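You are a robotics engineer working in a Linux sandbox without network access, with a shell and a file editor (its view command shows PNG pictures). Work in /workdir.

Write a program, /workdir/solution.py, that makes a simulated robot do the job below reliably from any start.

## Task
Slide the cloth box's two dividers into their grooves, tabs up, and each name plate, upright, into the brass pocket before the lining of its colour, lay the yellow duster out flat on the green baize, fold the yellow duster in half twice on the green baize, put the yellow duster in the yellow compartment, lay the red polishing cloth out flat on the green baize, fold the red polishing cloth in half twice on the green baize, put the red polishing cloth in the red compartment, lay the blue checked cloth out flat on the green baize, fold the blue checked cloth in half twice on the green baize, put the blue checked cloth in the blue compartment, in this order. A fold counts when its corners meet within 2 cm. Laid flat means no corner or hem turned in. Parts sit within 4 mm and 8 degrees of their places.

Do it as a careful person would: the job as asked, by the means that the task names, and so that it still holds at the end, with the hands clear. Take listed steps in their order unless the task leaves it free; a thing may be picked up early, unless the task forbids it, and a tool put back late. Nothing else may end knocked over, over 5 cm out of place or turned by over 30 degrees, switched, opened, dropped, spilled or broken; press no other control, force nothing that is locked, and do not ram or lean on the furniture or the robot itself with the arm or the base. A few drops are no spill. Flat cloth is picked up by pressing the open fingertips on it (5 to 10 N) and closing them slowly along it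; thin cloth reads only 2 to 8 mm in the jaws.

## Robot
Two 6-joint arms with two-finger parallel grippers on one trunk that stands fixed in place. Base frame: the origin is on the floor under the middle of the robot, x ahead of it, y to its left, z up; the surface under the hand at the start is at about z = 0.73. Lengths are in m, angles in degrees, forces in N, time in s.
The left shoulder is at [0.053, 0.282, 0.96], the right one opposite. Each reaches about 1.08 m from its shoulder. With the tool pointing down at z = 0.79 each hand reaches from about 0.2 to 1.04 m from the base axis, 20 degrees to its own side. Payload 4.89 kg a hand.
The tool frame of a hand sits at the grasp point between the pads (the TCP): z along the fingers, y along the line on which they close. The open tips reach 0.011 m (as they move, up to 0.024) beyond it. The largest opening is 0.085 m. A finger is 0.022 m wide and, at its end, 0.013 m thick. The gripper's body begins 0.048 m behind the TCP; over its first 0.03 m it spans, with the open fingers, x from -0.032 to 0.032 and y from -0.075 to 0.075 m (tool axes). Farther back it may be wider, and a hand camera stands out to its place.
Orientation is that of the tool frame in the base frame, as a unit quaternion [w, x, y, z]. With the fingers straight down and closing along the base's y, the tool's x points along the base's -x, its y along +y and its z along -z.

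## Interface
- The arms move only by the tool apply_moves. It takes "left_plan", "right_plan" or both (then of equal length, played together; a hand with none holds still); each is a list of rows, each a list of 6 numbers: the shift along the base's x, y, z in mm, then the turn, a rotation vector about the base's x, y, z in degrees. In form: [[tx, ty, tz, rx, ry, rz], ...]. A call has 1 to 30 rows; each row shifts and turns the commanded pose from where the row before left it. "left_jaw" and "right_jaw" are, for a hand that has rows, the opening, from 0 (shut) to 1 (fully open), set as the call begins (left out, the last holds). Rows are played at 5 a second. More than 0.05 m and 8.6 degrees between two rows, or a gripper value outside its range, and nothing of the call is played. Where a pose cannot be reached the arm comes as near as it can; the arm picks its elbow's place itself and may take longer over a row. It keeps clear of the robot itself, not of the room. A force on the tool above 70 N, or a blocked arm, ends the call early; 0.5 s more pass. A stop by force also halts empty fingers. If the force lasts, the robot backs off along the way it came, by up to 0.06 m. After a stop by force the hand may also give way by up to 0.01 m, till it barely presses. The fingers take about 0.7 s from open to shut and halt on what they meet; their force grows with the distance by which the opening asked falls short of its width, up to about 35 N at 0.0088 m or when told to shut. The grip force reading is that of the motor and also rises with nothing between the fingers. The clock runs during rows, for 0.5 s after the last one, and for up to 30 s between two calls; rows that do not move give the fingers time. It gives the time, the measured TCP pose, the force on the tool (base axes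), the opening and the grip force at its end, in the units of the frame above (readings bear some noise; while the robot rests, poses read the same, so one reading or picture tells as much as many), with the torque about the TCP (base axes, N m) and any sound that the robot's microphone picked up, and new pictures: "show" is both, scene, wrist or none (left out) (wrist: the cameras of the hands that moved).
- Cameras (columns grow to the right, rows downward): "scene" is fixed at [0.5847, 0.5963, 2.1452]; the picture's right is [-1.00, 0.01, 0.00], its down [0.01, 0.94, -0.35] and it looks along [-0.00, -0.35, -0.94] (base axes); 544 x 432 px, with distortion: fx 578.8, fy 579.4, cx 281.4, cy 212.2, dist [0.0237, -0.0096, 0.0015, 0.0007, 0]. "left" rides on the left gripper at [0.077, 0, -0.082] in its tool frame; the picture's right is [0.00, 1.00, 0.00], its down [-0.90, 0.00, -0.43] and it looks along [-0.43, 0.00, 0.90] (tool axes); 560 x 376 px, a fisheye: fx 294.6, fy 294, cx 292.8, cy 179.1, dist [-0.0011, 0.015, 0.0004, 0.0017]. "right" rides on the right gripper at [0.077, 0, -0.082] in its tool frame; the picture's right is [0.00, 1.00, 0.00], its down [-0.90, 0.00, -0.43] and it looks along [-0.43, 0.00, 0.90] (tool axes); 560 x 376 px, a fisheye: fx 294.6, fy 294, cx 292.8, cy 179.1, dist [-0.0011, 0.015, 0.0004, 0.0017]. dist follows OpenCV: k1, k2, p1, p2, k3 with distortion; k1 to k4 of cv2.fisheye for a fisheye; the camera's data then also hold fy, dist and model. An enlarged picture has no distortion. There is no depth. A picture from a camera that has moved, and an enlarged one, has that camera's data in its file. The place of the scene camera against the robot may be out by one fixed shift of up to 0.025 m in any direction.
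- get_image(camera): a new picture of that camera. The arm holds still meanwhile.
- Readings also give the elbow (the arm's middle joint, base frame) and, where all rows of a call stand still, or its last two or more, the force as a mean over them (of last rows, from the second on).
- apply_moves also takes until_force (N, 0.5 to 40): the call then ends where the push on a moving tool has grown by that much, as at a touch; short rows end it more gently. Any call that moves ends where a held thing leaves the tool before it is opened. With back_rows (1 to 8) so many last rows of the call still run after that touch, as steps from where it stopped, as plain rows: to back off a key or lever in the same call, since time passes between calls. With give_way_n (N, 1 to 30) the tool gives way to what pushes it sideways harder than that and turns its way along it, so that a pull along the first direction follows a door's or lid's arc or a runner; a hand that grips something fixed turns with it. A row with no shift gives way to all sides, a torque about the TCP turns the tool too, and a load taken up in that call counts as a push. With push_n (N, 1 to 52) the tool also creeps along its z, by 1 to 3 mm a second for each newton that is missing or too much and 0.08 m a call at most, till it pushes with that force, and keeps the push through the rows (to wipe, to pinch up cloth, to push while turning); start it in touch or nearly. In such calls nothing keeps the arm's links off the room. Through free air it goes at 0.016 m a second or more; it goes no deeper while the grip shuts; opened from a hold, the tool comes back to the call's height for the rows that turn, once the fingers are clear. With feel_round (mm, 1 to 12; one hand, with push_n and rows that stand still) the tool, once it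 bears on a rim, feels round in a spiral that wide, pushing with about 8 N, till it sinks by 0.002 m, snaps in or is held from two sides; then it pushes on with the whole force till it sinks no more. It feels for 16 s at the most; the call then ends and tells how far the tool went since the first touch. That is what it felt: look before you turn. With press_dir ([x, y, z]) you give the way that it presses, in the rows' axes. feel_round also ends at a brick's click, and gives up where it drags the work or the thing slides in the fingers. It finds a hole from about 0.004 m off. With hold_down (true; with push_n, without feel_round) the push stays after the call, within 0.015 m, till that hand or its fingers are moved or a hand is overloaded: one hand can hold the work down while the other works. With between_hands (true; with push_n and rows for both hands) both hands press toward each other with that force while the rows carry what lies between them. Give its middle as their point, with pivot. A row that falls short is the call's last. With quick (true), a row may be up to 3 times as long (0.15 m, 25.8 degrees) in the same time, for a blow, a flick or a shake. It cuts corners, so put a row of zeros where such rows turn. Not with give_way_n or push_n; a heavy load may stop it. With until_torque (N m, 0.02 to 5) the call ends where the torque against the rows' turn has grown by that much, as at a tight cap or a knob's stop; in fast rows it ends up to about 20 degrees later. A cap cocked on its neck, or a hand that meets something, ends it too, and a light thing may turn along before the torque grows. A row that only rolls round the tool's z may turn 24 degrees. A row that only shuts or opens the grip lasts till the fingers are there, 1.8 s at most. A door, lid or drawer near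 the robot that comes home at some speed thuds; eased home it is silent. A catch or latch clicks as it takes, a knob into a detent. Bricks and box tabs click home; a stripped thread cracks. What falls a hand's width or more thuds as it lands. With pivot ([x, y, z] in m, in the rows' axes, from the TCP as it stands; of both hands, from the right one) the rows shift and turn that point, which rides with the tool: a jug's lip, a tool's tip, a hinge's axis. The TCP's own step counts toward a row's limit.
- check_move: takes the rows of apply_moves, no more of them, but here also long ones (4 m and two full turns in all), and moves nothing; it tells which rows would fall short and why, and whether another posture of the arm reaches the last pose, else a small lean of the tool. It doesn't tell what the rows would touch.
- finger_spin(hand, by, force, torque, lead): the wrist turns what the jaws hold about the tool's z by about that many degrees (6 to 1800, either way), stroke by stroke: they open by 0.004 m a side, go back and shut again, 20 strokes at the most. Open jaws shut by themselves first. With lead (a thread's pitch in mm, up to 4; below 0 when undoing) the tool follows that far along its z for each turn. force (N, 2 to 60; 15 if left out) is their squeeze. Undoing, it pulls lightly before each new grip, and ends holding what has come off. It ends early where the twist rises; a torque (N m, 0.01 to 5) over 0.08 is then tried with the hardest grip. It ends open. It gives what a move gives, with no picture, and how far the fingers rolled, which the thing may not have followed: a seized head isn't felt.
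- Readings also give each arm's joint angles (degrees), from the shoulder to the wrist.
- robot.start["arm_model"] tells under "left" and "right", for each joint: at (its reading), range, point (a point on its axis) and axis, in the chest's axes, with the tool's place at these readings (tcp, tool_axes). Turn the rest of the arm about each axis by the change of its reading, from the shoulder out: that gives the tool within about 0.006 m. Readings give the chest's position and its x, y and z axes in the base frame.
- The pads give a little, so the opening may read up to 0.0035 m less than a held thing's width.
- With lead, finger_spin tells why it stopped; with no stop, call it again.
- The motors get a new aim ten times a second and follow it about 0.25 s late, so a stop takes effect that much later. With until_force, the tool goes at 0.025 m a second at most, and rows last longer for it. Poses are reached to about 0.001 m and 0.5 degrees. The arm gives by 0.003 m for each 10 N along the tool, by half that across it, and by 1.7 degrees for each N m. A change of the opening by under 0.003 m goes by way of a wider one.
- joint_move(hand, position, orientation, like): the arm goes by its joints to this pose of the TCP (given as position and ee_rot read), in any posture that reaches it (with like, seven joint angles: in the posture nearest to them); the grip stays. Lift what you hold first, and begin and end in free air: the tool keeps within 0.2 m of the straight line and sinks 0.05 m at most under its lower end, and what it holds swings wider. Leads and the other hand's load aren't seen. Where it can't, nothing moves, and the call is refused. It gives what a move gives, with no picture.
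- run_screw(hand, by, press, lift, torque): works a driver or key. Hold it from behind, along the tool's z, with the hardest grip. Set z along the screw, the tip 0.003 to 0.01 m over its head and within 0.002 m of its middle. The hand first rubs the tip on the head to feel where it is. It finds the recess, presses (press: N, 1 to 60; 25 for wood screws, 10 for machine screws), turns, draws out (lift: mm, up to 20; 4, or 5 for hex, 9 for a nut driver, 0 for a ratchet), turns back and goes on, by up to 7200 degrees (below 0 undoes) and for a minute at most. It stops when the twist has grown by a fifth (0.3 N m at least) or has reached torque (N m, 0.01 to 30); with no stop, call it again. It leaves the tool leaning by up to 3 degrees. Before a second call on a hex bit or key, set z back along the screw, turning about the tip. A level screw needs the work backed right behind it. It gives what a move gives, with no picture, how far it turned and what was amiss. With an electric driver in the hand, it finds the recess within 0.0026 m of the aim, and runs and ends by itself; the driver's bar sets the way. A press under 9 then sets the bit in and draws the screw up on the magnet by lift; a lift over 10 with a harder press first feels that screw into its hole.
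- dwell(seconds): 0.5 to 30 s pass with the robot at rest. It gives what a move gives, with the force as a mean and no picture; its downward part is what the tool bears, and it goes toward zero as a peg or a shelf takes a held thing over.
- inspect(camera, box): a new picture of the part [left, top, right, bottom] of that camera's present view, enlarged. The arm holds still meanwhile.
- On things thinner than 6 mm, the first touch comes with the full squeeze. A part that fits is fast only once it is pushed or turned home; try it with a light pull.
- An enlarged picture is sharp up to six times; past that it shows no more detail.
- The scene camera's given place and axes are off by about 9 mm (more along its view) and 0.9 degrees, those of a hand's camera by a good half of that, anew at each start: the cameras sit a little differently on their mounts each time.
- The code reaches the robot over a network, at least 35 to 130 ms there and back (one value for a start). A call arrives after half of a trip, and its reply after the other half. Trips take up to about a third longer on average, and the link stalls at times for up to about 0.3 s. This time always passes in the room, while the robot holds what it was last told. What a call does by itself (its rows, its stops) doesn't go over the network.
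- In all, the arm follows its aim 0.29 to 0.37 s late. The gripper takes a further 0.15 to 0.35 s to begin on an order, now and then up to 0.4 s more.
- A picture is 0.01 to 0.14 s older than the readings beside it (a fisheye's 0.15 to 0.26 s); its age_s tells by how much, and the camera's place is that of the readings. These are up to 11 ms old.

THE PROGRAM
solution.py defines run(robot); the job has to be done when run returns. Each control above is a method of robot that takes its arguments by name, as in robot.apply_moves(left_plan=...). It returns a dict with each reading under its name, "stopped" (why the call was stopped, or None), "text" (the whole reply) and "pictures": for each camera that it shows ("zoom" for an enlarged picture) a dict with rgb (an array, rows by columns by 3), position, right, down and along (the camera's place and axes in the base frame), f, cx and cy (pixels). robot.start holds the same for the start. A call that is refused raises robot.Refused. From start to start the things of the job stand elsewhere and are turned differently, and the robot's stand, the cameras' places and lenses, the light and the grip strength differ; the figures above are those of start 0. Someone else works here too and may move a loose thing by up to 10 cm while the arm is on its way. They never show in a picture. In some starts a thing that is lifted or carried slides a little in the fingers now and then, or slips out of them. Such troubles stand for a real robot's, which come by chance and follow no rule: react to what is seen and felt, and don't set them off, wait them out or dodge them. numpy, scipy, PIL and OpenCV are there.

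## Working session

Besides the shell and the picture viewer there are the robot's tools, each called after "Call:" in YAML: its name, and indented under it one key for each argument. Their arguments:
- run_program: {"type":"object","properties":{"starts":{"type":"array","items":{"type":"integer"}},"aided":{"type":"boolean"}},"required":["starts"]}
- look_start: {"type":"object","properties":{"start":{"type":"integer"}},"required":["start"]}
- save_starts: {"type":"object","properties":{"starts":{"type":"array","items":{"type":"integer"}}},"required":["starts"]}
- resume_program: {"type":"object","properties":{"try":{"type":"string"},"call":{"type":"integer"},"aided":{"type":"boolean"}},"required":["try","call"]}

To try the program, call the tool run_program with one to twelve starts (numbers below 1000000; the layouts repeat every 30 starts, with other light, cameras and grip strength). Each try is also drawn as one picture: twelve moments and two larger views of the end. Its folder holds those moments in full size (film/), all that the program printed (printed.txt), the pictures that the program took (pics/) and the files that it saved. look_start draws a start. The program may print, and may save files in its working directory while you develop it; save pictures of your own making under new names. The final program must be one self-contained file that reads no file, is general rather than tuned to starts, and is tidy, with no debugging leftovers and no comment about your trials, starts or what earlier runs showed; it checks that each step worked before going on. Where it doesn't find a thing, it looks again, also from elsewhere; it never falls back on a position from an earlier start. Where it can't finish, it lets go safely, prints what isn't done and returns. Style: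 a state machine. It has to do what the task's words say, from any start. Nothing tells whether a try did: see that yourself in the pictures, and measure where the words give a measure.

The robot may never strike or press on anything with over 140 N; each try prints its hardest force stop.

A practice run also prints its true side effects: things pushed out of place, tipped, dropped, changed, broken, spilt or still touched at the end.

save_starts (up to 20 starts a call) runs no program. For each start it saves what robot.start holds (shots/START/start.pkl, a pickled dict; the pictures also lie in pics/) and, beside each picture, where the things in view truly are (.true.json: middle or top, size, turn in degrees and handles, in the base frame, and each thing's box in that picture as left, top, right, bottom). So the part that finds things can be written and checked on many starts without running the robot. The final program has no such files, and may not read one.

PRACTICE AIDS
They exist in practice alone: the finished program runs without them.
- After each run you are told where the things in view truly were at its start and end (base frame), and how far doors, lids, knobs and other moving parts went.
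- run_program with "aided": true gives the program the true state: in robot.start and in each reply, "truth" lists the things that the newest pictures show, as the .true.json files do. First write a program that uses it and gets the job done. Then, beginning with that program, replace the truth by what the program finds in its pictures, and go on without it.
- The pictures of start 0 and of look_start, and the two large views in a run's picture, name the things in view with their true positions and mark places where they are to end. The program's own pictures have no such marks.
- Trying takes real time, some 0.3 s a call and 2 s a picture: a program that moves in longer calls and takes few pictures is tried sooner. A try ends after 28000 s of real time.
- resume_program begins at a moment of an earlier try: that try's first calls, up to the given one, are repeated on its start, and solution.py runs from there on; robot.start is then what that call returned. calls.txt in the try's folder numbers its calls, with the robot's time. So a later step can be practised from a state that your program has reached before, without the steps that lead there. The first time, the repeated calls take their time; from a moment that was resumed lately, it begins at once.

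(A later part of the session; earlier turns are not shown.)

```bash
cd /workdir; cat src/a_geometry.py src/b_robot.py
```

```text
from collections import namedtuple
from itertools import combinations, product

import cv2
import numpy as np
from scipy.optimize import least_squares
from scipy.spatial.transform import Rotation

HANDS = ("left", "right")
OTHER = {"left": "right", "right": "left"}
SIDE = {"left": 1.0, "right": -1.0}
UP = np.array([0.0, 0.0, 1.0])
GAMMA = 2.2


class Trouble(Exception):
    """A step did not work and cannot go on as planned."""


# ---------------------------------------------------------------- geometry

def unit(v):
    v = np.asarray(v, float)
    return v / max(np.linalg.norm(v), 1e-12)


def at(xy, z):
    return np.array([xy[0], xy[1], z], float)


def heading(v):
    return float(np.degrees(np.arctan2(v[1], v[0])))


def toward(degrees):
    return np.array([np.cos(np.radians(degrees)), np.sin(np.radians(degrees))])


def wrap(degrees, period=360.0):
    return (degrees + period / 2) % period - period / 2


def across(v):
    return np.array([-v[1], v[0]])


def turn(vector_degrees):
    return Rotation.from_rotvec(np.asarray(vector_degrees, float), degrees=True).as_matrix()


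def turn_between(a, b):
    """The rotation vector, in degrees about the base axes, that takes a to b."""
    return Rotation.from_matrix(b @ a.T).as_rotvec(degrees=True)


def pointing(yaw=0.0, lean=0.0, azimuth=0.0):
    """Tool axes: fingers down, turned by yaw, then leaned so that they point toward azimuth."""
    axis = -across(toward(azimuth))
    return turn(at(axis, 0) * lean) @ turn(UP * yaw) @ np.diag([-1.0, 1.0, -1.0])


class Pose:
    """A rigid placement: axes as the columns of r, origin p."""

    def __init__(self, p, r=None):
        self.p = np.array(p, float)
        self.r = np.eye(3) if r is None else np.array(r, float)

    @staticmethod
    def flat(x, y, z, yaw):
        return Pose([x, y, z], turn(UP * yaw))

    def __call__(self, points):
        return np.asarray(points, float) @ self.r.T + self.p

    def __mul__(self, other):
        return Pose(self(other.p), self.r @ other.r)

    def inverse(self):
        return Pose(-self.r.T @ self.p, self.r.T)

    def shifted(self, by):
        return Pose(self.p + np.asarray(by, float), self.r)

    def nudged(self, six):
        """Shifted (mm) and turned (degrees) along and about its own axes."""
        return self * Pose(np.asarray(six[:3]) / 1000, turn(six[3:]))

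    @property
    def yaw(self):
        return heading(self.r[:, 0])


def rectangle(half_x, half_y, z=0.0, middle=(0.0, 0.0)):
    """Corners, counter-clockwise."""
    return np.array([[middle[0] + a * half_x, middle[1] + b * half_y, z]
                     for a, b in ((1, 1), (-1, 1), (-1, -1), (1, -1))])


def sides(corners):
    return [(corners[k], corners[(k + 1) % len(corners)]) for k in range(len(corners))]


# ---------------------------------------------------------------- pictures

def sample(image, pixels):
    """Bilinear samples of an image at an array of (column, row) positions."""
    shape = pixels.shape[:-1]
    flat = np.ascontiguousarray(pixels, np.float32).reshape(-1, 2)
    count = len(flat)
    flat = np.vstack([flat, np.zeros((-count % 1024, 2), np.float32)]).reshape(-1, 1024, 2)
    out = cv2.remap(image, flat, None, cv2.INTER_LINEAR, borderMode=cv2.BORDER_CONSTANT)
    return out.reshape((-1,) + image.shape[2:])[:count].reshape(shape + image.shape[2:])


class View:
    """A picture with its camera.

    mount is the correction of the camera's given place; grip is the pose and the opening
    of the hand that carries it.
    """

    def __init__(self, camera, picture, mount=np.zeros(6), grip=None):
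        self.camera, self.grip = camera, grip
        self.rgb = picture["rgb"].astype(np.float32)
        self.size = np.array(self.rgb.shape[1::-1])
        axes = np.column_stack([picture["right"], picture["down"], picture["along"]])
        self.given = Pose(picture["position"], Rotation.from_matrix(axes).as_matrix())
        self.focal = np.array([picture["f"], picture.get("fy", picture["f"])])
        self.centre = np.array([picture["cx"], picture["cy"]]) - 0.5
        self.model = picture.get("model")
        self.dist = picture.get("dist")
        self.pose = self.given.nudged(mount)

    def project(self, points, pose=None):
        c = (pose or self.pose).inverse()(points)
        if self.model == "fisheye":
            r = np.maximum(np.hypot(c[..., 0], c[..., 1]), 1e-9)
            angle = np.arctan2(r, c[..., 2])
            xy = c[..., :2] * (self._bent(np.minimum(angle, 1.5)) / r)[..., None]
        else:
            xy = c[..., :2] / np.maximum(c[..., 2:], 1e-3)
            if self.model:
                xy = self._distorted(np.clip(xy, -1.5, 1.5))
        return xy * self.focal + self.centre

    def _bent(self, angle):
        return angle * (1 + sum(k * angle ** (2 * n + 2) for n, k in enumerate(self.dist)))

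    def _distorted(self, xy):
        k1, k2, p1, p2, k3 = self.dist
        x, y = xy[..., 0], xy[..., 1]
        s = x * x + y * y
        g = 1 + s * (k1 + s * (k2 + s * k3))
        return np.stack([x * g + 2 * p1 * x * y + p2 * (s + 2 * x * x),
                         y * g + p1 * (s + 2 * y * y) + 2 * p2 * x * y], -1)

    def rays(self, pixels):
        seen = (np.asarray(pixels, float) - self.centre) / self.focal
        if self.model == "fisheye":
            r = np.maximum(np.linalg.norm(seen, axis=-1, keepdims=True), 1e-9)
            angle = r.copy()
            for _ in range(6):
                angle -= (self._bent(angle) - r) * angle / self._bent(angle)
            d = np.concatenate([seen / r * np.sin(angle), np.cos(angle)], -1)
        else:
            xy = seen.copy()
            for _ in range(6 if self.model else 0):
                xy -= self._distorted(xy) - seen
            d = np.concatenate([xy, np.ones_like(xy[..., :1])], -1)
            d /= np.linalg.norm(d, axis=-1, keepdims=True)
        return d @ self.pose.r.T

    def on_level(self, pixels, z):
        """Where the pixels' rays meet the level plane at z."""
        d = self.rays(pixels)
        return self.pose.p + d * ((z - self.pose.p[2]) / np.minimum(d[..., 2:], -1e-6))

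    def shows(self, pixels, margin=1.0):
        return np.all((pixels >= margin) & (pixels <= self.size - 1 - margin), axis=-1)

    def sees(self, points):
        """Which points are in the picture and not behind the hand's own fingers."""
        shown = self.shows(self.project(points), 2)
        if self.grip is None:
            return shown
        pose, opening = self.grip
        eye = pose.inverse()(self.pose.p)
        way = pose.inverse()(points) - eye
        front, back = (eye + way * (x - eye[0]) / np.minimum(way[..., :1], -1e-6) for x in (0.02, -0.014))
        between_pads = np.abs(back[..., 1]) < opening / 2 - 0.005
        beside = np.abs(front[..., 1]) > opening / 2 + np.where(front[..., 2] > -0.008, 0.02, 0.036)
        return shown & ((between_pads | beside) & (front[..., 2] > -0.03) | (front[..., 2] > tip_reach(opening) - 0.002))

    def colours(self, points):
        """The colours seen at points of the room; black where they are out of the picture."""
        pixels = self.project(points)
        return sample(self.rgb, pixels) * self.shows(pixels)[..., None]


class Plan:
    """A grid of square cells on a level plane; rows run along x and columns along y."""

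    def __init__(self, low, high, z, cell):
        self.low, self.cell = np.array(low, float), cell
        self.shape = tuple(np.round((np.array(high) - self.low) / cell).astype(int))
        rows, columns = np.indices(self.shape)
        self.points = np.dstack([self.low[0] + rows * cell, self.low[1] + columns * cell,
                                 np.full(self.shape, float(z))])

    def place(self, pixels):
        return self.low + np.asarray(pixels, float)[..., ::-1] * self.cell

    def pixel(self, points):
        return ((np.asarray(points, float)[..., :2] - self.low) / self.cell)[..., ::-1]

    def region(self, polygon):
        mask = np.zeros(self.shape, np.uint8)
        cv2.fillPoly(mask, [np.round(self.pixel(polygon) * 16).astype(np.int32)], 1, shift=4)
        return mask > 0


def hue_saturation_value(rgb):
    hsv = cv2.cvtColor(np.ascontiguousarray(rgb, np.float32).reshape(-1, 1, 3) / 255, cv2.COLOR_RGB2HSV)
    return [hsv[..., k].reshape(rgb.shape[:-1]) for k in range(3)]


# Middle of the hue, its spread, and the least saturation.
HUES = {"green": (138, 38, 0.26), "yellow": (45, 13, 0.60), "red": (358, 11, 0.52),
        "blue": (218, 24, 0.20), "oak": (32, 10, 0.36)}


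def coloured(rgb, colour):
    """Which of the samples have the named colour; "pale" is the table top or a label."""
    hue, saturation, value = hue_saturation_value(rgb)
    if colour == "pale":
        return (saturation < 0.36) & (value > 0.27)
    middle, spread, least = HUES[colour]
    return (np.abs(wrap(hue - middle)) < spread) & (saturation > least) & (value > 0.08)


def biggest_patch(mask):
    count, labels, stats, _ = cv2.connectedComponentsWithStats(mask.astype(np.uint8))
    if count < 2:
        return np.zeros(mask.shape, bool)
    return labels == 1 + np.argmax(stats[1:, cv2.CC_STAT_AREA])


def morph(mask, how, size):
    disc = cv2.getStructuringElement(cv2.MORPH_ELLIPSE, (size, size))
    return cv2.morphologyEx(mask.astype(np.uint8), how, disc) > 0


def trace_edge(view, a, b, reach, test, spacing=4.0):
    """Find the edge that is expected from a to b, at most reach pixels to either side.

    test(colours on the left, colours on the right) tells where a step is of the right
    kind, left and right as seen in the picture when going from a to b. Gives the shares
    along the edge at which it was found, the pixels, and the picture's normals there.
    """
    coarse = view.project(a + np.linspace(0, 1, 9)[:, None] * (b - a))
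    count = int(np.clip(np.linalg.norm(np.diff(coarse, axis=0), axis=1).sum() / spacing, 3, 80))
    share = (np.arange(count) + 0.5) / count
    points = a + share[:, None] * (b - a)
    pixels = view.project(points)
    along = view.project(points + 1e-3 * (b - a)) - pixels
    along /= np.maximum(np.linalg.norm(along, axis=1, keepdims=True), 1e-9)
    normal = np.column_stack([-along[:, 1], along[:, 0]])
    offsets = np.arange(-np.ceil(reach) - 3.5, np.ceil(reach) + 3.6, 0.5)
    lines = pixels[:, None] + offsets[:, None] * normal[:, None]
    profile = sum(sample(view.rgb, lines + k * along[:, None]) for k in (-1.0, 0.0, 1.0)) / 3
    inner = np.arange(7, len(offsets) - 7)
    before, after = profile[:, inner - 6], profile[:, inner + 6]
    step = np.linalg.norm(profile[:, inner + 2] - profile[:, inner - 2], axis=-1)
    visible = view.shows(lines[:, inner - 7], 2) & view.shows(lines[:, inner + 7], 2)
    best = np.argmax(step * (test(before, after) & visible), axis=1)
    k = np.arange(count)
    good = (test(before, after) & visible)[k, best] & (step[k, best] > 10)
    left, right = before[k, best] ** GAMMA, after[k, best] ** GAMMA
    window = profile[k[:, None], inner[best][:, None] + np.arange(-5, 6)] ** GAMMA
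    blend = np.einsum("nkc,nc->nk", window - left[:, None], right - left)
    blend /= np.maximum(np.sum((right - left) ** 2, axis=1), 1.0)[:, None]
    where = offsets[inner[best]] + 0.5 * (5.5 - np.clip(blend, 0, 1).sum(axis=1))
    return share[good], (pixels + where[:, None] * normal)[good], normal[good]


def fit_edges(views, edges, start, sigma, reaches, cameras=None):
    """Fit a model's numbers so that its edges lie on those in the pictures.

    edges(numbers) lists (a, b, test); sigma is how far each number may stray from start;
    reaches are the search widths of the passes, in metres; cameras(numbers, view), if
    given, is the pose of a view's camera. Gives the numbers and, for each edge, the
    number of pixels that agree with them.
    """
    start, sigma = np.array(start, float), np.array(sigma, float)
    numbers = start.copy()
    support = np.zeros(len(edges(numbers)))
    for reach in reaches:
        found = []
        for view in views:
            if cameras:
                view.pose = cameras(numbers, view)
            parts = []
            for index, (a, b, test) in enumerate(edges(numbers)):
                width = reach * view.focal[0] / np.linalg.norm((a + b) / 2 - view.pose.p)
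                share, pixels, normal = trace_edge(view, a, b, max(width, 1.5), test)
                parts.append(np.column_stack([np.full(len(share), index), share, pixels, normal]))
            found.append(np.vstack(parts))

        def misses(scaled):
            trial = start + scaled * sigma
            ends = np.array([edge[:2] for edge in edges(trial)])
            out = []
            for view, rows in zip(views, found):
                a, b = ends[rows[:, 0].astype(int)].transpose(1, 0, 2)
                seen = view.project(a + rows[:, 1:2] * (b - a), cameras(trial, view) if cameras else None)
                out.append(np.sum((seen - rows[:, 2:4]) * rows[:, 4:6], axis=1))
            return np.concatenate(out + [0.4 * scaled])

        scaled = least_squares(misses, (numbers - start) / sigma, loss="soft_l1", f_scale=0.4, max_nfev=25).x
        scaled = least_squares(misses, scaled, loss="cauchy", f_scale=0.6, max_nfev=15).x
        numbers = start + scaled * sigma
        indices = np.vstack(found)[:, 0].astype(int)
        support = np.bincount(indices, np.abs(misses(scaled)[:len(indices)]) < 1.0, len(support))
        fit_edges.last = (found, misses(scaled)[:len(indices)])  #DBG
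    if cameras:
        for view in views:
            view.pose = cameras(numbers, view)
    return numbers, support


def between(left, right):
    """An edge test for two named colours."""
    return lambda a, b: coloured(a, left) & coloured(b, right)
# ---------------------------------------------------------------- the arms

WIDEST = 0.085
CAMERA = np.array([0.077, 0.0, -0.082])
HAND_BALLS = np.array([[0, 0.03, 0.005, 0.02], [0, -0.03, 0.005, 0.02], [0, 0.04, -0.04, 0.027],
                       [0, -0.04, -0.04, 0.027], [0, 0.03, -0.075, 0.036], [0, -0.03, -0.075, 0.036],
                       [0.082, 0, -0.092, 0.028], [-0.045, 0, -0.11, 0.024], [0, 0, -0.115, 0.045],
                       [0, 0, -0.16, 0.046], [0, 0, -0.2, 0.05], [0, 0, -0.26, 0.05]])


def tip_reach(opening):
    """How far the fingertips stand beyond the TCP at this opening."""
    return np.sqrt(0.057 ** 2 - (opening / 2 - 0.005) ** 2) - 0.0325


def swing_and_twist(r):
    """Split tool axes into a lean (rotation vector, degrees) and a yaw before it."""
    axis = np.cross(-UP, r[:, 2])
    lean = unit(axis) * np.degrees(np.arctan2(np.linalg.norm(axis), -r[2, 2]))
    return lean, heading(-(turn(-lean) @ r)[:, 0])


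class Arm:
    """What one arm can reach, worked out from the robot's own model of it."""

    def __init__(self, model, chest):
        points = np.array(model["point"]) + chest
        pitch = np.array(model["axis"][1])
        tcp = np.array(model["tcp"]) + chest

        def in_plane(v):
            return np.linalg.norm(v - pitch * (v @ pitch))

        self.base = points[0]
        self.offset = (points[5] - points[0]) @ pitch
        self.upper, self.fore = in_plane(points[3] - points[1]), in_plane(points[4] - points[3])
        self.crank = in_plane(points[6] - points[5] - np.array(model["axis"][6])
                              * ((points[6] - points[5]) @ model["axis"][6]))
        self.hand_length = abs((tcp - points[5]) @ model["axis"][6])

    def wrist(self, pose):
        return pose.p - self.hand_length * pose.r[:, 2]

    def heading(self, pose):
        out = (self.wrist(pose) - self.base)[:2]
        return heading(out) - np.degrees(np.arcsin(np.clip(self.offset / np.linalg.norm(out), -1, 1)))

    def links(self, pose):
        """The axis of the arm's bending joints, that of the wrist's middle one, and the forearm's end."""
        pitch = at(across(toward(self.heading(pose))), 0)
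        crank = unit(np.cross(pose.r[:, 2], pitch))
        return pitch, crank, self.wrist(pose) - self.crank * crank - self.offset * pitch

    def slack(self, pose):
        """Room left before a joint's end, in metres; below zero the pose is out of reach."""
        pitch, crank, end = self.links(pose)
        length = np.linalg.norm(end - self.base)
        roll = np.degrees(np.arccos(np.clip(-pose.r[:, 0] @ crank, -1, 1)))
        return min(self.upper + self.fore - 0.012 - length, length - 0.17, (168 - roll) / 500,
                   (0.9 - abs(pose.r[:, 2] @ pitch)) / 4)

    def balls(self, pose):
        """Balls (x, y, z, radius) that fill the hand and the forearm."""
        pitch, crank, end = self.links(pose)
        length = np.linalg.norm(end - self.base)
        along = (end - self.base) / length
        run = (length ** 2 + self.upper ** 2 - self.fore ** 2) / (2 * length)
        elbow = self.base + run * along + np.sqrt(max(self.upper ** 2 - run ** 2, 0)) * np.cross(along, pitch)
        joints = [self.wrist(pose), end + self.offset * pitch, end, elbow]
        chain = np.vstack([np.linspace(a, b, n) for a, b, n in zip(joints, joints[1:], (4, 5, 11))])
        return np.vstack([np.column_stack([pose(HAND_BALLS[:, :3]), HAND_BALLS[:, 3]]),
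                          np.column_stack([chain, np.full(len(chain), 0.055)])])

    def yaw(self, pose):
        """The tool's yaw, counted so that equal steps of it do not cross the wrist's stop."""
        ahead = self.heading(pose)
        return ahead + wrap(swing_and_twist(pose.r)[1] - ahead)

    def between(self, a, b, share):
        lean = (1 - share) * swing_and_twist(a.r)[0] + share * swing_and_twist(b.r)[0]
        yaw = (1 - share) * self.yaw(a) + share * self.yaw(b)
        return Pose(a.p + share * (b.p - a.p), turn(lean) @ pointing(yaw))


class Body:
    """The robot: moves by poses, and takes pictures with corrected cameras."""

    def __init__(self, robot):
        self.robot = robot
        self.readings = robot.start
        chest = np.array(robot.start["chest position"])
        self.arms = {hand: Arm(robot.start["arm_model"][hand], chest) for hand in HANDS}
        self.mounts = {camera: np.zeros(6) for camera in HANDS + ("scene",)}

    def pose(self, hand):
        w, x, y, z = self.readings[hand + "_ee_rot"]
        return Pose(self.readings[hand + "_position"], Rotation.from_quat([x, y, z, w]).as_matrix())

    def opening(self, hand):
        return self.readings[hand + "_opening"]

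    def force(self, hand):
        return np.array(self.readings.get(hand + "_mean force", self.readings[hand + "_contact_force"]))

    def reaches(self, hand, pose):
        return self.arms[hand].slack(pose) > 0

    def clearance(self, poses):
        """The gap between the two arms at these poses."""
        a, b = (self.arms[hand].balls(poses[hand]) for hand in HANDS)
        return np.min(np.linalg.norm(a[:, None, :3] - b[:, :3], axis=2) - a[:, None, 3] - b[:, 3])

    def outward(self, hand, point):
        return heading(np.asarray(point)[:2] - self.arms[hand].base[:2])

    def play(self, rows, jaws=None, **options):
        """Play rows for one hand or both; tells whether they ran to their end."""
        count = max(len(r) for r in rows.values())
        rows = {hand: list(r) + [np.zeros(6)] * (count - len(r)) for hand, r in rows.items()}
        orders = {hand + "_jaw": float(np.clip(width / WIDEST, 0, 1)) for hand, width in (jaws or {}).items()}
        for first in range(0, count, 30):
            plans = {hand + "_plan": [[float(v) for v in row] for row in r[first:first + 30]]
                     for hand, r in rows.items()}
            self.readings = self.robot.apply_moves(**plans, **orders, **options)
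            orders = {}
            dbg_call(self, plans, jaws, options)  #DBG
            if self.readings["stopped"]:
                return False
        return True

    def rows_along(self, paths, step, degrees):
        """Rows that lead each hand through its poses, the hands keeping step with each other."""
        rows = {hand: [] for hand in paths}
        last = {hand: self.pose(hand) for hand in paths}
        for goals in zip(*paths.values()):
            goals = dict(zip(paths, goals))
            count = 1
            for hand, goal in goals.items():
                marks = [self.arms[hand].between(last[hand], goal, s) for s in np.linspace(0, 1, 9)]
                angle = 8 * max(np.linalg.norm(turn_between(a.r, b.r)) for a, b in zip(marks, marks[1:]))
                count = max(count, np.linalg.norm(goal.p - last[hand].p) / step, angle / degrees)
            count = int(np.ceil(count))
            for hand, goal in goals.items():
                marks = [self.arms[hand].between(last[hand], goal, s) for s in np.linspace(0, 1, count + 1)]
                rows[hand] += [np.r_[(b.p - a.p) * 1000, turn_between(a.r, b.r)] for a, b in zip(marks, marks[1:])]
            last = goals
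        return rows

    def follow(self, paths, step=0.045, degrees=8.0, jaws=None, rest=0, **options):
        """Lead hands through lists of poses; tells whether no stop came in between."""
        rows = self.rows_along(paths, step, degrees)
        for hand in rows:
            rows[hand] += [np.zeros(6)] * rest
        return self.play(rows, jaws, **options)

    def travel(self, paths, **how):
        """Follow paths through free air, and make sure that the hands arrive."""
        done = self.follow(paths, **how)
        for hand, path in paths.items():
            here = self.pose(hand)
            miss = np.linalg.norm(here.p - path[-1].p), np.linalg.norm(turn_between(here.r, path[-1].r))
            if not done or miss[0] > 0.015 or miss[1] > 5:
                raise Trouble(f"the {hand} hand did not get where it was sent")

    def hurry(self, paths, **how):
        """Travel briskly, for empty hands well above the table."""
        self.travel(paths, step=0.08, degrees=17.0, quick=True, **how)

    def settle(self, goals):
        """Take out what is left between the hands and their goals."""
        for _ in range(2):
            if all(np.linalg.norm(self.pose(hand).p - goal.p) < 0.0005 and
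                   np.linalg.norm(turn_between(self.pose(hand).r, goal.r)) < 0.25 for hand, goal in goals.items()):
                break
            self.follow({hand: [goal] for hand, goal in goals.items()})

    def shift(self, shifts, step=0.045, jaws=None, **options):
        """Shift hands from their commanded places."""
        count = max(1, int(np.ceil(max(np.linalg.norm(s) for s in shifts.values()) / step)))
        return self.play({hand: [np.r_[np.asarray(s) * 1000 / count, 0, 0, 0]] * count
                          for hand, s in shifts.items()}, jaws, **options)

    def stay(self, hands, rows=1, jaw=None, **options):
        jaws = None if jaw is None else {hand: jaw for hand in hands}
        return self.play({hand: [np.zeros(6)] * rows for hand in hands}, jaws, **options)

    def pinch(self, hands):
        """Press the open fingertips down on cloth, and close them along it."""
        for _ in range(5):
            self.stay(hands, 2, push_n=7)
            if all(self.force(hand)[2] > 3.5 for hand in hands):
                break
        self.stay(hands, 2, jaw=0, push_n=7)

    def holds_cloth(self, hand):
        return self.opening(hand) > 0.0006

    def look(self, camera, box=None):
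        if box is None:
            reply = self.robot.get_image(camera=camera)
            _S["truth"] = reply.get("truth")  #DBG
            picture = reply["pictures"][camera]
        else:
            picture = self.robot.inspect(camera=camera, box=[int(v) for v in box])["pictures"]["zoom"]
        grip = (self.pose(camera), self.opening(camera)) if camera in HANDS else None
        dbg_view(camera, picture, self.mounts[camera], grip)  #DBG
        return View(camera, picture, self.mounts[camera], grip)

    def viewpoint(self, hand, target, distance, yaw=0.0, off_axis=15.0, lean=0.0, azimuth=None):
        """A pose from which the hand's camera sees target, off_axis degrees from the fingers' way."""
        sight = turn([0, -off_axis, 0]) @ UP
        away = self.outward(hand, target)
        for more in range(0, 61, 3):
            r = pointing(yaw, lean, yaw if azimuth is None else azimuth)
            r = turn(at(-across(toward(away)), 0) * more) @ r
            pose = Pose(np.asarray(target) - r @ (distance * sight + CAMERA), r)
            if self.reaches(hand, pose):
                return pose
        raise Trouble(f"the {hand} hand cannot get a view of that place")

    def stance(self, hand, point, yaw=0.0, lean=0.0, azimuth=0.0):
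        """A pose with the TCP at point, leaned away from the shoulder no more than it takes."""
        away = at(-across(toward(self.outward(hand, point))), 0)
        for more in range(0, 76, 3):
            pose = Pose(point, turn(away * more) @ pointing(yaw, lean, azimuth))
            if self.reaches(hand, pose):
                return pose
        raise Trouble(f"the {hand} hand cannot reach that place")
```

```bash
cd /workdir; cat src/c_table.py src/e_outline.py src/f_pair.py src/g_cloth.py
```

```text
# ---------------------------------------------------------------- the table

BAIZE_HALF = (0.1525, 0.175)
TABLE_HALF_WIDTH = 0.52
TABLE_DEPTH = 0.54
NOMINAL_LEVEL = 0.73


def green_middle(views):
    """The middle of the baize as these views show it, or None."""
    plan = Plan((0.1, -1.0), (1.2, 1.0), NOMINAL_LEVEL, 0.004)
    green = sum(coloured(view.colours(plan.points), "green") for view in views) > 0
    rows, columns = np.nonzero(biggest_patch(morph(green, cv2.MORPH_OPEN, 5)))
    if len(rows) * plan.cell ** 2 < 0.04:
        return None
    low = plan.place([np.percentile(columns, 0.5), np.percentile(rows, 0.5)])
    high = plan.place([np.percentile(columns, 99.5), np.percentile(rows, 99.5)])
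    if np.any(np.abs(high - low - 2 * np.array(BAIZE_HALF)) > 0.06):
        return None
    return (low + high) / 2


def calibrate(views, middle, level, level_sigma):
    """Fit the baize's place and the hand cameras' mounts to the baize's edges."""
    def edges(n):
        return [(a, b, between("green", "pale")) for a, b in sides(Pose.flat(*n[:4])(rectangle(*BAIZE_HALF)))]

    def cameras(n, view):
        return view.given.nudged(n[4:10] if view.camera == "left" else n[10:16])

    n, support = fit_edges(views, edges, [*middle[:2], level, 0] + [0] * 12,
                           [0.03, 0.03, level_sigma, 3] + [4, 4, 4, 0.5, 0.5, 0.5] * 2,
                           [0.03, 0.01, 0.003, 0.001], cameras)
    dbg("calibration", n, support)  #DBG
    if np.sort(support)[1] < 60:
        raise Trouble("too little of the baize's edge was seen")
    return Pose.flat(*n[:4]), {"left": n[4:10], "right": n[10:16]}


class Table:
    """Where the baize and the table are, and the places where idle hands wait."""

    def __init__(self, body):
        self.body = body
        self.middle = self.level = self.near = None

    def at(self, x, y, height=0.0):
        """A point given from the middle of the baize."""
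        return np.array([self.middle[0] + x, self.middle[1] + y, self.level + height])

    def waiting_pose(self, hand):
        spot = self.at(-0.04, 0.36 * SIDE[hand], 0.25)
        spot[:2] = self.body.arms[hand].base[:2] + unit(spot[:2] - self.body.arms[hand].base[:2]) * np.clip(
            np.linalg.norm(spot[:2] - self.body.arms[hand].base[:2]), 0.4, 0.75)
        return self.body.stance(hand, spot)

    def send(self, goals, jaws=None, rest=0):
        """Bring empty hands to these poses over the top of things; None sends a hand to wait."""
        body = self.body
        goals = {hand: goal or self.waiting_pose(hand) for hand, goal in goals.items()}
        paths = {}
        for hand, goal in goals.items():
            here = body.pose(hand)
            paths[hand] = [self.raised(hand, here), self.raised(hand, goal), goal]
        keep = [k for k in range(2) if any(
            np.linalg.norm(path[k].p - (path[2] if k else body.pose(hand)).p) > 0.005 for hand, path in paths.items())]
        body.hurry({hand: [path[k] for k in keep + [2]] for hand, path in paths.items()}, jaws=jaws, rest=rest)

    def raised(self, hand, pose):
        return Pose(at(pose.p, max(pose.p[2], self.level + 0.125)), pose.r)

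    def find_baize(self):
        body = self.body
        views = [View(camera, picture) for camera, picture in body.robot.start["pictures"].items()]
        middle = green_middle(views)
        for sideways in (0.12, 0.12, -0.2):
            if middle is not None:
                break
            body.shift({hand: [0, sideways * SIDE[hand], 0] for hand in HANDS})
            views += [body.look(camera) for camera in HANDS + ("scene",)]
            middle = green_middle(views[-3:])
            middle = green_middle(views) if middle is None else middle
        if middle is None:
            raise Trouble("the green baize was not found")
        self.middle, self.level = middle, NOMINAL_LEVEL

    def survey(self):
        """Find the baize, calibrate both hand cameras on it, and feel the table's height."""
        body = self.body
        self.find_baize()
        views = []
        for hand in HANDS:
            goals = {OTHER[hand]: None}
            for yaw, distance, lean in ((70, 0.30, 0), (0, 0.27, 14), (-70, 0.30, 0), (0, 0.37, 0)):
                goals[hand] = body.viewpoint(hand, self.at(0, 0), distance, yaw * SIDE[hand], 17, lean)
                if len(goals) == 2:
                    self.send({OTHER[hand]: None})
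                self.send({hand: goals[hand]}, rest=2)
                views.append(body.look(hand))
                goals = {}
        baize, _ = calibrate(views, self.middle, self.level, 0.02)
        self.middle, self.level = baize.p[:2], baize.p[2]
        hand = "right" if body.reaches("right", Pose(self.at(0, -0.1, 0.1), pointing())) else "left"
        self.level = self.feel_level(hand)
        baize, mounts = calibrate(views, self.middle, self.level, 1e-6)
        self.middle = baize.p[:2]
        body.mounts.update(mounts)
        self.near = self.find_near_edge(views)
        dbg("table", self.middle, self.level, self.near)  #DBG
        return views

    def feel_level(self, hand):
        body = self.body
        spot = Pose(self.at(0, 0.1 * SIDE[hand], 0.125), pointing())
        self.send({OTHER[hand]: None, hand: spot}, jaws={hand: 0.02})
        body.travel({hand: [Pose(at(spot.p, self.level + tip_reach(0.02) + 0.012), spot.r)]}, step=0.03)
        if body.shift({hand: -0.024 * UP}, step=0.003, until_force=3):
            raise Trouble("the table was not felt where it was seen")
        body.stay([hand], 3)
        level = body.pose(hand).p[2] - tip_reach(0.02)
        dbg("touch", level, body.force(hand))  #DBG
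        body.shift({hand: 0.1 * UP}, jaws={hand: WIDEST})
        return level

    def find_near_edge(self, views):
        def edges(n):
            return [(at((n[0], self.middle[1] + 0.17), self.level), at((n[0], self.middle[1] - 0.17), self.level),
                     lambda a, b: coloured(a, "pale") & (a.sum(-1) > 1.1 * b.sum(-1)))]

        guess = self.middle[0] - BAIZE_HALF[0] - 0.017
        n, _ = fit_edges(views, edges, [guess], [0.01], [0.008, 0.002])
        return n[0]
# ---------------------------------------------------------------- a cloth's outline

Corner = namedtuple("Corner", "tip legs angle blunt")


class Outline:
    """The outline of the cloth of one colour on the table, counter-clockwise."""

    def __init__(self, views, colour, plan, allowed=None):
        seen = np.array([view.sees(plan.points) for view in views])
        colours = np.array([view.colours(plan.points) for view in views])
        cloth = np.array([morph(coloured(c, colour), cv2.MORPH_CLOSE, 7 if colour == "blue" else 3) for c in colours])
        mask = np.all(cloth | ~seen, axis=0) & seen.any(axis=0)
        if allowed is not None:
            mask &= allowed
        self.plan = plan
        self.mask = biggest_patch(morph(mask, cv2.MORPH_OPEN, 3))
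        self.picture = (colours * seen[..., None]).sum(0) / np.maximum(seen.sum(0), 1)[..., None]  #DBG
        contours, _ = cv2.findContours(self.mask.astype(np.uint8), cv2.RETR_EXTERNAL, cv2.CHAIN_APPROX_NONE)
        self.area, self.corners, self.cut_off = 0.0, [], False
        if not contours:
            return
        self.points = plan.place(contours[0][:, 0])
        x, y = self.points.T
        area = np.sum(x * np.roll(y, -1) - y * np.roll(x, -1)) / 2
        self.points, self.area = self.points[::1 if area > 0 else -1], abs(area)
        self.mask = plan.region(self.points)
        rows, columns = np.nonzero(self.mask)
        self.middle = plan.place([columns.mean(), rows.mean()])
        unseen = ~seen.any(axis=0)
        unseen[[0, -1]] = unseen[:, [0, -1]] = True
        self.cut_off = np.sum(morph(unseen, cv2.MORPH_DILATE, 5) & self.mask) * plan.cell > 0.03
        if self.area > 0.002:
            self.corners = self.find_corners()

    def covers(self, points):
        return sample(self.mask.astype(np.float32), self.plan.pixel(points)) > 0.5

    def gap(self, point):
        return np.linalg.norm(self.points - point, axis=1).min()

    def leg(self, index, sense):
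        """The straight stretch that leaves the outline's point: a point of it, its way and its length."""
        run = np.roll(self.points, -index, axis=0)
        run = np.vstack([run[:1], run[:0:-1]]) if sense < 0 else run
        first = int(0.008 / self.plan.cell)
        last = first + 4
        while last < len(run) // 2:
            chord = run[last] - run[first]
            if np.abs((run[first:last] - run[first]) @ across(unit(chord))).max() > 0.002 + 0.02 * np.linalg.norm(chord):
                break
            last += 2
        part = run[first:min(last - 3, first + int(0.07 / self.plan.cell))]
        way = np.linalg.svd(part - part.mean(0))[2][0]
        return part.mean(0), way * np.sign(way @ (run[last] - run[0])), np.linalg.norm(run[last - 2] - run[0])

    def find_corners(self):
        """The outline's convex bends, each with the two straight legs that meet in it."""
        arm = int(0.02 / self.plan.cell)
        before = self.points - np.roll(self.points, arm, axis=0)
        after = np.roll(self.points, -arm, axis=0) - self.points
        bend = np.degrees(np.arctan2(before[:, 0] * after[:, 1] - before[:, 1] * after[:, 0], np.sum(before * after, 1)))
        corners = []
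        while bend.max() > 40:
            index = int(np.argmax(bend))
            bend[np.arange(index - arm, index + arm + 1) % len(bend)] = 0
            (p, u, a), (q, v, b) = self.leg(index, 1), self.leg(index, -1)
            angle = np.degrees(np.arccos(np.clip(u @ v, -1, 1)))
            tip = p + u * ((q - p) @ across(v)) / (u @ across(v)) if 50 < angle < 130 else self.points[index]
            corners.append(Corner(tip, ((u, a), (v, b)), angle, self.gap(tip)))
        return corners

    def frame(self):
        """The corners of the smallest rectangle round it: near right, far right, far left, near left."""
        box = cv2.boxPoints(cv2.minAreaRect((self.points * 1000).astype(np.float32))).astype(float) / 1000
        return np.array(sorted(box, key=lambda p: heading(p - box.mean(0))))

    def corner_near(self, point, within=0.035):
        near = [corner for corner in self.corners if np.linalg.norm(corner.tip - point) < within]
        return min(near, key=lambda corner: np.linalg.norm(corner.tip - point), default=None)

    def quadrilateral(self):
        """Its four outermost points, in the order of frame."""
        frame = self.frame()
        return np.array([self.points[np.argmax(self.points @ unit(p - frame.mean(0)))] for p in frame])

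    def straying(self, polygon):
        """How far the outline gets from a polygon."""
        contour = (polygon * 1000).astype(np.float32)
        return max(abs(cv2.pointPolygonTest(contour, tuple(p), True)) for p in self.points[::3] * 1000) / 1000
# ---------------------------------------------------------------- both hands on a cloth

PINCH = 0.04
LEANS = sorted(product(range(-20, 50, 10), repeat=2), key=lambda leans: leans[0] ** 2 + leans[1] ** 2)


def tips_at(point, r, opening):
    """The pose that puts the lowest part of the fingertips at point's height, and their middle over it."""
    return Pose(np.asarray(point) - tip_reach(opening) * r[:, 2] + 0.011 * abs(r[2, 0]) * UP, r)


class Pair:
    """The two hands side by side, the fingers closing across the line between them.

    A stand of the pair is (x, y, height, angle, span): the middle between the fingertips,
    their height over the table, the heading from the right to the left, and their distance.
    """

    def __init__(self, body, table):
        self.body, self.table = body, table

    @staticmethod
    def stand(left, right, height):
        return np.array([*(left + right)[:2] / 2, height, 90 + wrap(heading(left - right) - 90),
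                         np.linalg.norm((left - right)[:2])])

    def present(self):
        left, right = (self.body.pose(hand)([0, 0, tip_reach(0)]) for hand in HANDS)
        return self.stand(left, right, (left[2] + right[2]) / 2 - self.table.level)

    def poses(self, stand, opening=0.0):
        """The hands' poses at a stand, leaned as little as reach and room allow; None if there are none."""
        x, y, height, angle, span = stand
        options = {}
        for hand in HANDS:
            out = angle if hand == "left" else angle + 180
            point = at((x, y) + toward(out) * span / 2, self.table.level + height)
            poses = {lean: tips_at(point, pointing(out - 180, lean, out - 180), opening) for lean in range(-20, 50, 10)}
            options[hand] = {lean: pose for lean, pose in poses.items() if self.body.reaches(hand, pose)}
        for left, right in LEANS:
            if left in options["left"] and right in options["right"]:
                poses = {"left": options["left"][left], "right": options["right"][right]}
                if self.body.clearance(poses) > 0.003:
                    return poses
        return None

    def route(self, stands, opening=0.0, start=None):
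        """Paths for both hands through these stands, or None."""
        last = self.present() if start is None else start
        paths = {hand: [] for hand in HANDS}
        for stand in map(np.array, stands):
            count = int(abs(stand[3] - last[3]) // 30) + 1
            for between_stand in np.linspace(last, stand, count + 1)[1:]:
                poses = self.poses(between_stand, opening)
                if poses is None:
                    return None
                for hand in HANDS:
                    paths[hand].append(poses[hand])
            last = stand
        return paths

    def move(self, stands, opening=0.0, brisk=False, **how):
        paths = self.route(stands, opening)
        if paths is None:
            raise Trouble("the two hands cannot go that way together")
        (self.body.hurry if brisk else self.body.travel)(paths, **how)

    def lookout(self):
        return np.array([*self.table.middle, 0.27, 90, 0.19])

    def to_lookout(self):
        """Bring the empty hands over the baize, each camera over its half."""
        here, there = self.present(), self.lookout()
        wide = {hand: WIDEST for hand in HANDS}
        if here[4] < 0.4:
            self.move([[*here[:2], max(here[2], 0.1), *here[3:]], there], brisk=True, jaws=wide, rest=2)
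        else:
            self.table.send(self.poses(there), jaws=wide, rest=2)

    def arrange(self, a, b, then):
        """Which hand takes which of two points so that the stands then(stand) can follow; gives the stand."""
        for stand in sorted((self.stand(a, b, 0), self.stand(b, a, 0)), key=lambda s: abs(s[3] - 90)):
            over = stand + [0, 0, 0.06, 0, 0]
            if abs(stand[3] - 90) < 125 and self.route([over, stand, *then(stand)], start=self.lookout()):
                return stand
        return None

    def pinch(self, stand, opening=PINCH, thickness=0.001):
        """Press the open fingertips on the cloth at a stand, and close them along it."""
        body = self.body
        self.move([stand + [0, 0, 0.06, 0, 0]], opening, brisk=True, jaws={hand: opening for hand in HANDS})
        self.move([stand + [0, 0, 0.022, 0, 0], stand + [0, 0, thickness, 0, 0]], opening, step=0.02)
        body.pinch(HANDS)

    def holding(self):
        return all(self.body.holds_cloth(hand) for hand in HANDS)

    def stretch(self):
        """Draw the hands apart until the cloth is taut; gives the span at which it is barely so."""
        if self.body.shift({hand: [0, 0.1 * SIDE[hand], 0] for hand in HANDS}, step=0.005, until_force=2):
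            raise Trouble("the cloth did not come taut between the hands")
        return self.present()[4] - 0.006

    def let_go(self, way):
        """Ease the fingers open and draw them off the hem, which falls that way."""
        self.body.stay(HANDS, 1, jaw=0.018)
        self.body.shift({hand: at(way * 0.03, 0.025) for hand in HANDS}, step=0.015)
# ---------------------------------------------------------------- a cloth

SIDE_LENGTH = 0.27
HEM_INSET = 0.006
END_INSET = 0.016
TAB = 0.026


def squareness(corner):
    """How much a bend of the outline looks like one of the cloth's own corners, from 0 to 1."""
    shortest = min(length for _, length in corner.legs)
    return float(np.exp(-((corner.angle - 90) / 16) ** 2 - (corner.blunt / 0.012) ** 2) * min(1, shortest / 0.05))


def on_hem(a, b, inward):
    """Where to pinch to hold a hem by its two ends."""
    way = unit(b - a)
    inward = across(way) * np.sign(across(way) @ inward)
    return a + END_INSET * way + HEM_INSET * inward, b - END_INSET * way + HEM_INSET * inward


def holds(outline, rng):
    """Ways to take hold of a cloth that is not yet flat, the most promising first: (name, a, b)."""
    found = []
    for p, q in combinations(outline.corners, 2):
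        way, length = unit(q.tip - p.tip), np.linalg.norm(q.tip - p.tip)
        (u, p_run), (p_in, _) = sorted(p.legs, key=lambda leg: -leg[0] @ way)
        (v, q_run), (q_in, _) = sorted(q.legs, key=lambda leg: leg[0] @ way)
        straight = min(u @ way, -v @ way) > np.cos(np.radians(18)) and p_in @ q_in > 0
        score = min(squareness(p), squareness(q)) * np.exp(-((length - SIDE_LENGTH) / 0.03) ** 2)
        if straight and score > 0.12:
            found.append((3 + score, "hem", *on_hem(p.tip, q.tip, p_in + q_in)))
    for corner in outline.corners:
        score = squareness(corner) * (1 + 3 * np.linalg.norm(corner.tip - outline.middle)) / 1.5
        (u, run), (v, other_run) = sorted(corner.legs, key=lambda leg: -leg[1])
        if score < 0.25:
            continue
        if run > 0.12:
            found.append((1 + score * rng.uniform(0.7, 1.3), "leg", *on_hem(corner.tip, corner.tip + u * min(run, 0.24), v)))
        if run > 0.07:
            near = corner.tip + u * min(run - 0.02, 0.09) + v * 0.012
            far = outline.points[np.argmax(np.linalg.norm(outline.points - near, axis=1))]
            found.append((1 + score * rng.uniform(0.7, 1.3), "skew", near, far + 0.018 * unit(outline.middle - far)))
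    for angle in rng.uniform(0, 180, 6):
        reach = outline.points @ toward(angle)
        a, b = outline.points[[np.argmin(reach), np.argmax(reach)]]
        found.append((np.linalg.norm(a - b), "span", a + 0.018 * unit(outline.middle - a), b + 0.018 * unit(outline.middle - b)))
    return [way[1:] for way in sorted(found, key=lambda way: -way[0])]


class Cloth:
    """One cloth, and the moves that lay it out and fold it."""

    def __init__(self, colour, body, table):
        self.colour, self.body, self.table = colour, body, table
        self.pair = Pair(body, table)
        self.rng = np.random.default_rng(0)

    def look(self):
        """The cloth's outline on the baize, from both hands."""
        self.pair.to_lookout()
        table = self.table
        plan = Plan(table.middle - (0.2, 0.25), table.middle + (0.2, 0.25), table.level + 0.002, 0.001)
        return Outline([self.body.look(hand) for hand in HANDS], self.colour, plan, self.clear_of_box(plan))

    def bring(self, hand, outline):
        """Take the heap by an end, and trail it across the baize."""
        body, table = self.body, self.table
        end = outline.points[np.argmax(np.linalg.norm(outline.points - outline.middle, axis=1))]
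        inward = unit(outline.middle - end)
        point = end + 0.018 * inward
        yaw = body.outward(hand, point) + wrap(heading(inward) + 90 - body.outward(hand, point), 180)
        r = body.stance(hand, at(point, table.level + 0.02), yaw).r
        table.send({hand: tips_at(at(point, table.level + 0.1), r, 0.045)}, jaws={hand: 0.045})
        body.travel({hand: [tips_at(at(point, table.level + 0.02), r, 0.045)]}, step=0.03)
        body.shift({hand: -0.025 * UP}, step=0.005, until_force=4)
        body.pinch([hand])
        body.shift({hand: 0.06 * UP})
        if not body.holds_cloth(hand):
            raise Trouble("the heap was not caught")
        side = SIDE[hand]
        marks = [at(point, table.level + 0.39), table.at(0, 0.19 * side, 0.39), table.at(0, 0.17 * side, 0.3),
                 table.at(0, -0.08 * side, 0.07), table.at(0, -0.16 * side, 0.045)]
        body.travel({hand: [body.stance(hand, mark, yaw if k == 0 else 0) for k, mark in enumerate(marks)]})
        body.stay([hand], 1, jaw=0.03)
        body.shift({hand: [0, -0.02 * side, 0.08]})

    def hanging(self, stand):
        slack = max(stand[4] - 0.02, 0.09)
        return [[*stand[:2], 0.06, stand[3], slack], [*stand[:2], 0.2, stand[3], slack],
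                [self.table.middle[0] - 0.11, self.table.middle[1], 0.29, 90, slack]]

    def lay(self, stand, whole_hem):
        """Pinch at a stand, let the cloth hang taut between the hands, and trail it down on the baize."""
        pair, (x, y) = self.pair, self.table.middle
        pair.pinch(stand)
        pair.move(self.hanging(stand))
        if not pair.holding():
            raise Trouble("the cloth was not caught by both hands")
        span = pair.stretch()
        dbg("taut", stand[4], span)  #DBG
        back = self.table.near - 0.02 if whole_hem else x - 0.155
        pair.move([[back, y, 0.28, 90, span], [back, y, 0.235, 90, span], [x + 0.04, y, 0.045, 90, span],
                   [x + 0.108, y, 0.012, 90, span]], step=0.04)
        pair.let_go(toward(0))

    def fold(self, carried, kept, height):
        """Carry two corners over onto the two opposite ones."""
        pair = self.pair
        way = unit(kept.mean(0) - carried.mean(0))
        grips = on_hem(*carried, way)

        def landing(corners, stand):
            a, b = (p - (TAB + HEM_INSET) * way for p in on_hem(*corners, way))
            ends = (pair.stand(a, b, height), pair.stand(b, a, height))
            end = min(ends, key=lambda s: abs(s[3] - stand[3]))
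            end[4] = stand[4]
            return end

        def arc(stand):
            end = landing(kept - way * PINCH / 2, stand)
            rise = np.array([0, 0, 0.4 * np.linalg.norm((end - stand)[:2]), 0, 0])
            return [stand + share * (end - stand) + lift * rise for share, lift in ((0.15, 0.55), (0.4, 1), (0.6, 0.95), (0.85, 0.4), (1, 0))]

        stand = pair.arrange(*grips, arc)
        if stand is None:
            raise Trouble("the fold is out of the hands' reach")
        dbg("fold stand", stand)  #DBG
        pair.pinch(stand)
        pair.move(arc(stand)[:2], step=0.03, rest=1)
        if not pair.holding():
            raise Trouble("the hem was not caught by both hands")
        plan = Plan(kept.min(0) - 0.07, kept.max(0) + 0.07, self.table.level + 0.002, 0.001)
        below = Outline([self.body.look(hand) for hand in HANDS], self.colour, plan, self.clear_of_box(plan))
        corners = [below.corner_near(point - way * PINCH / 4) for point in kept]
        dbg_outline("under", below, kept)  #DBG
        dbg("kept moved", [c and c.tip - k for c, k in zip(corners, kept)])  #DBG
        kept = np.array([corner.tip if corner else point - way * PINCH / 2 for corner, point in zip(corners, kept)])
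        end = landing(kept, stand)
        top = arc(stand)[1]
        pair.move([top + share * (end - top) + [0, 0, lift, 0, 0] for share, lift in ((0.35, 0.015), (0.75, 0.005), (1, 0))], step=0.025)
        pair.let_go(way)
        return kept

    def clear_of_box(self, plan):
        return plan.points[..., 0] < self.table.middle[0] + 0.158
```

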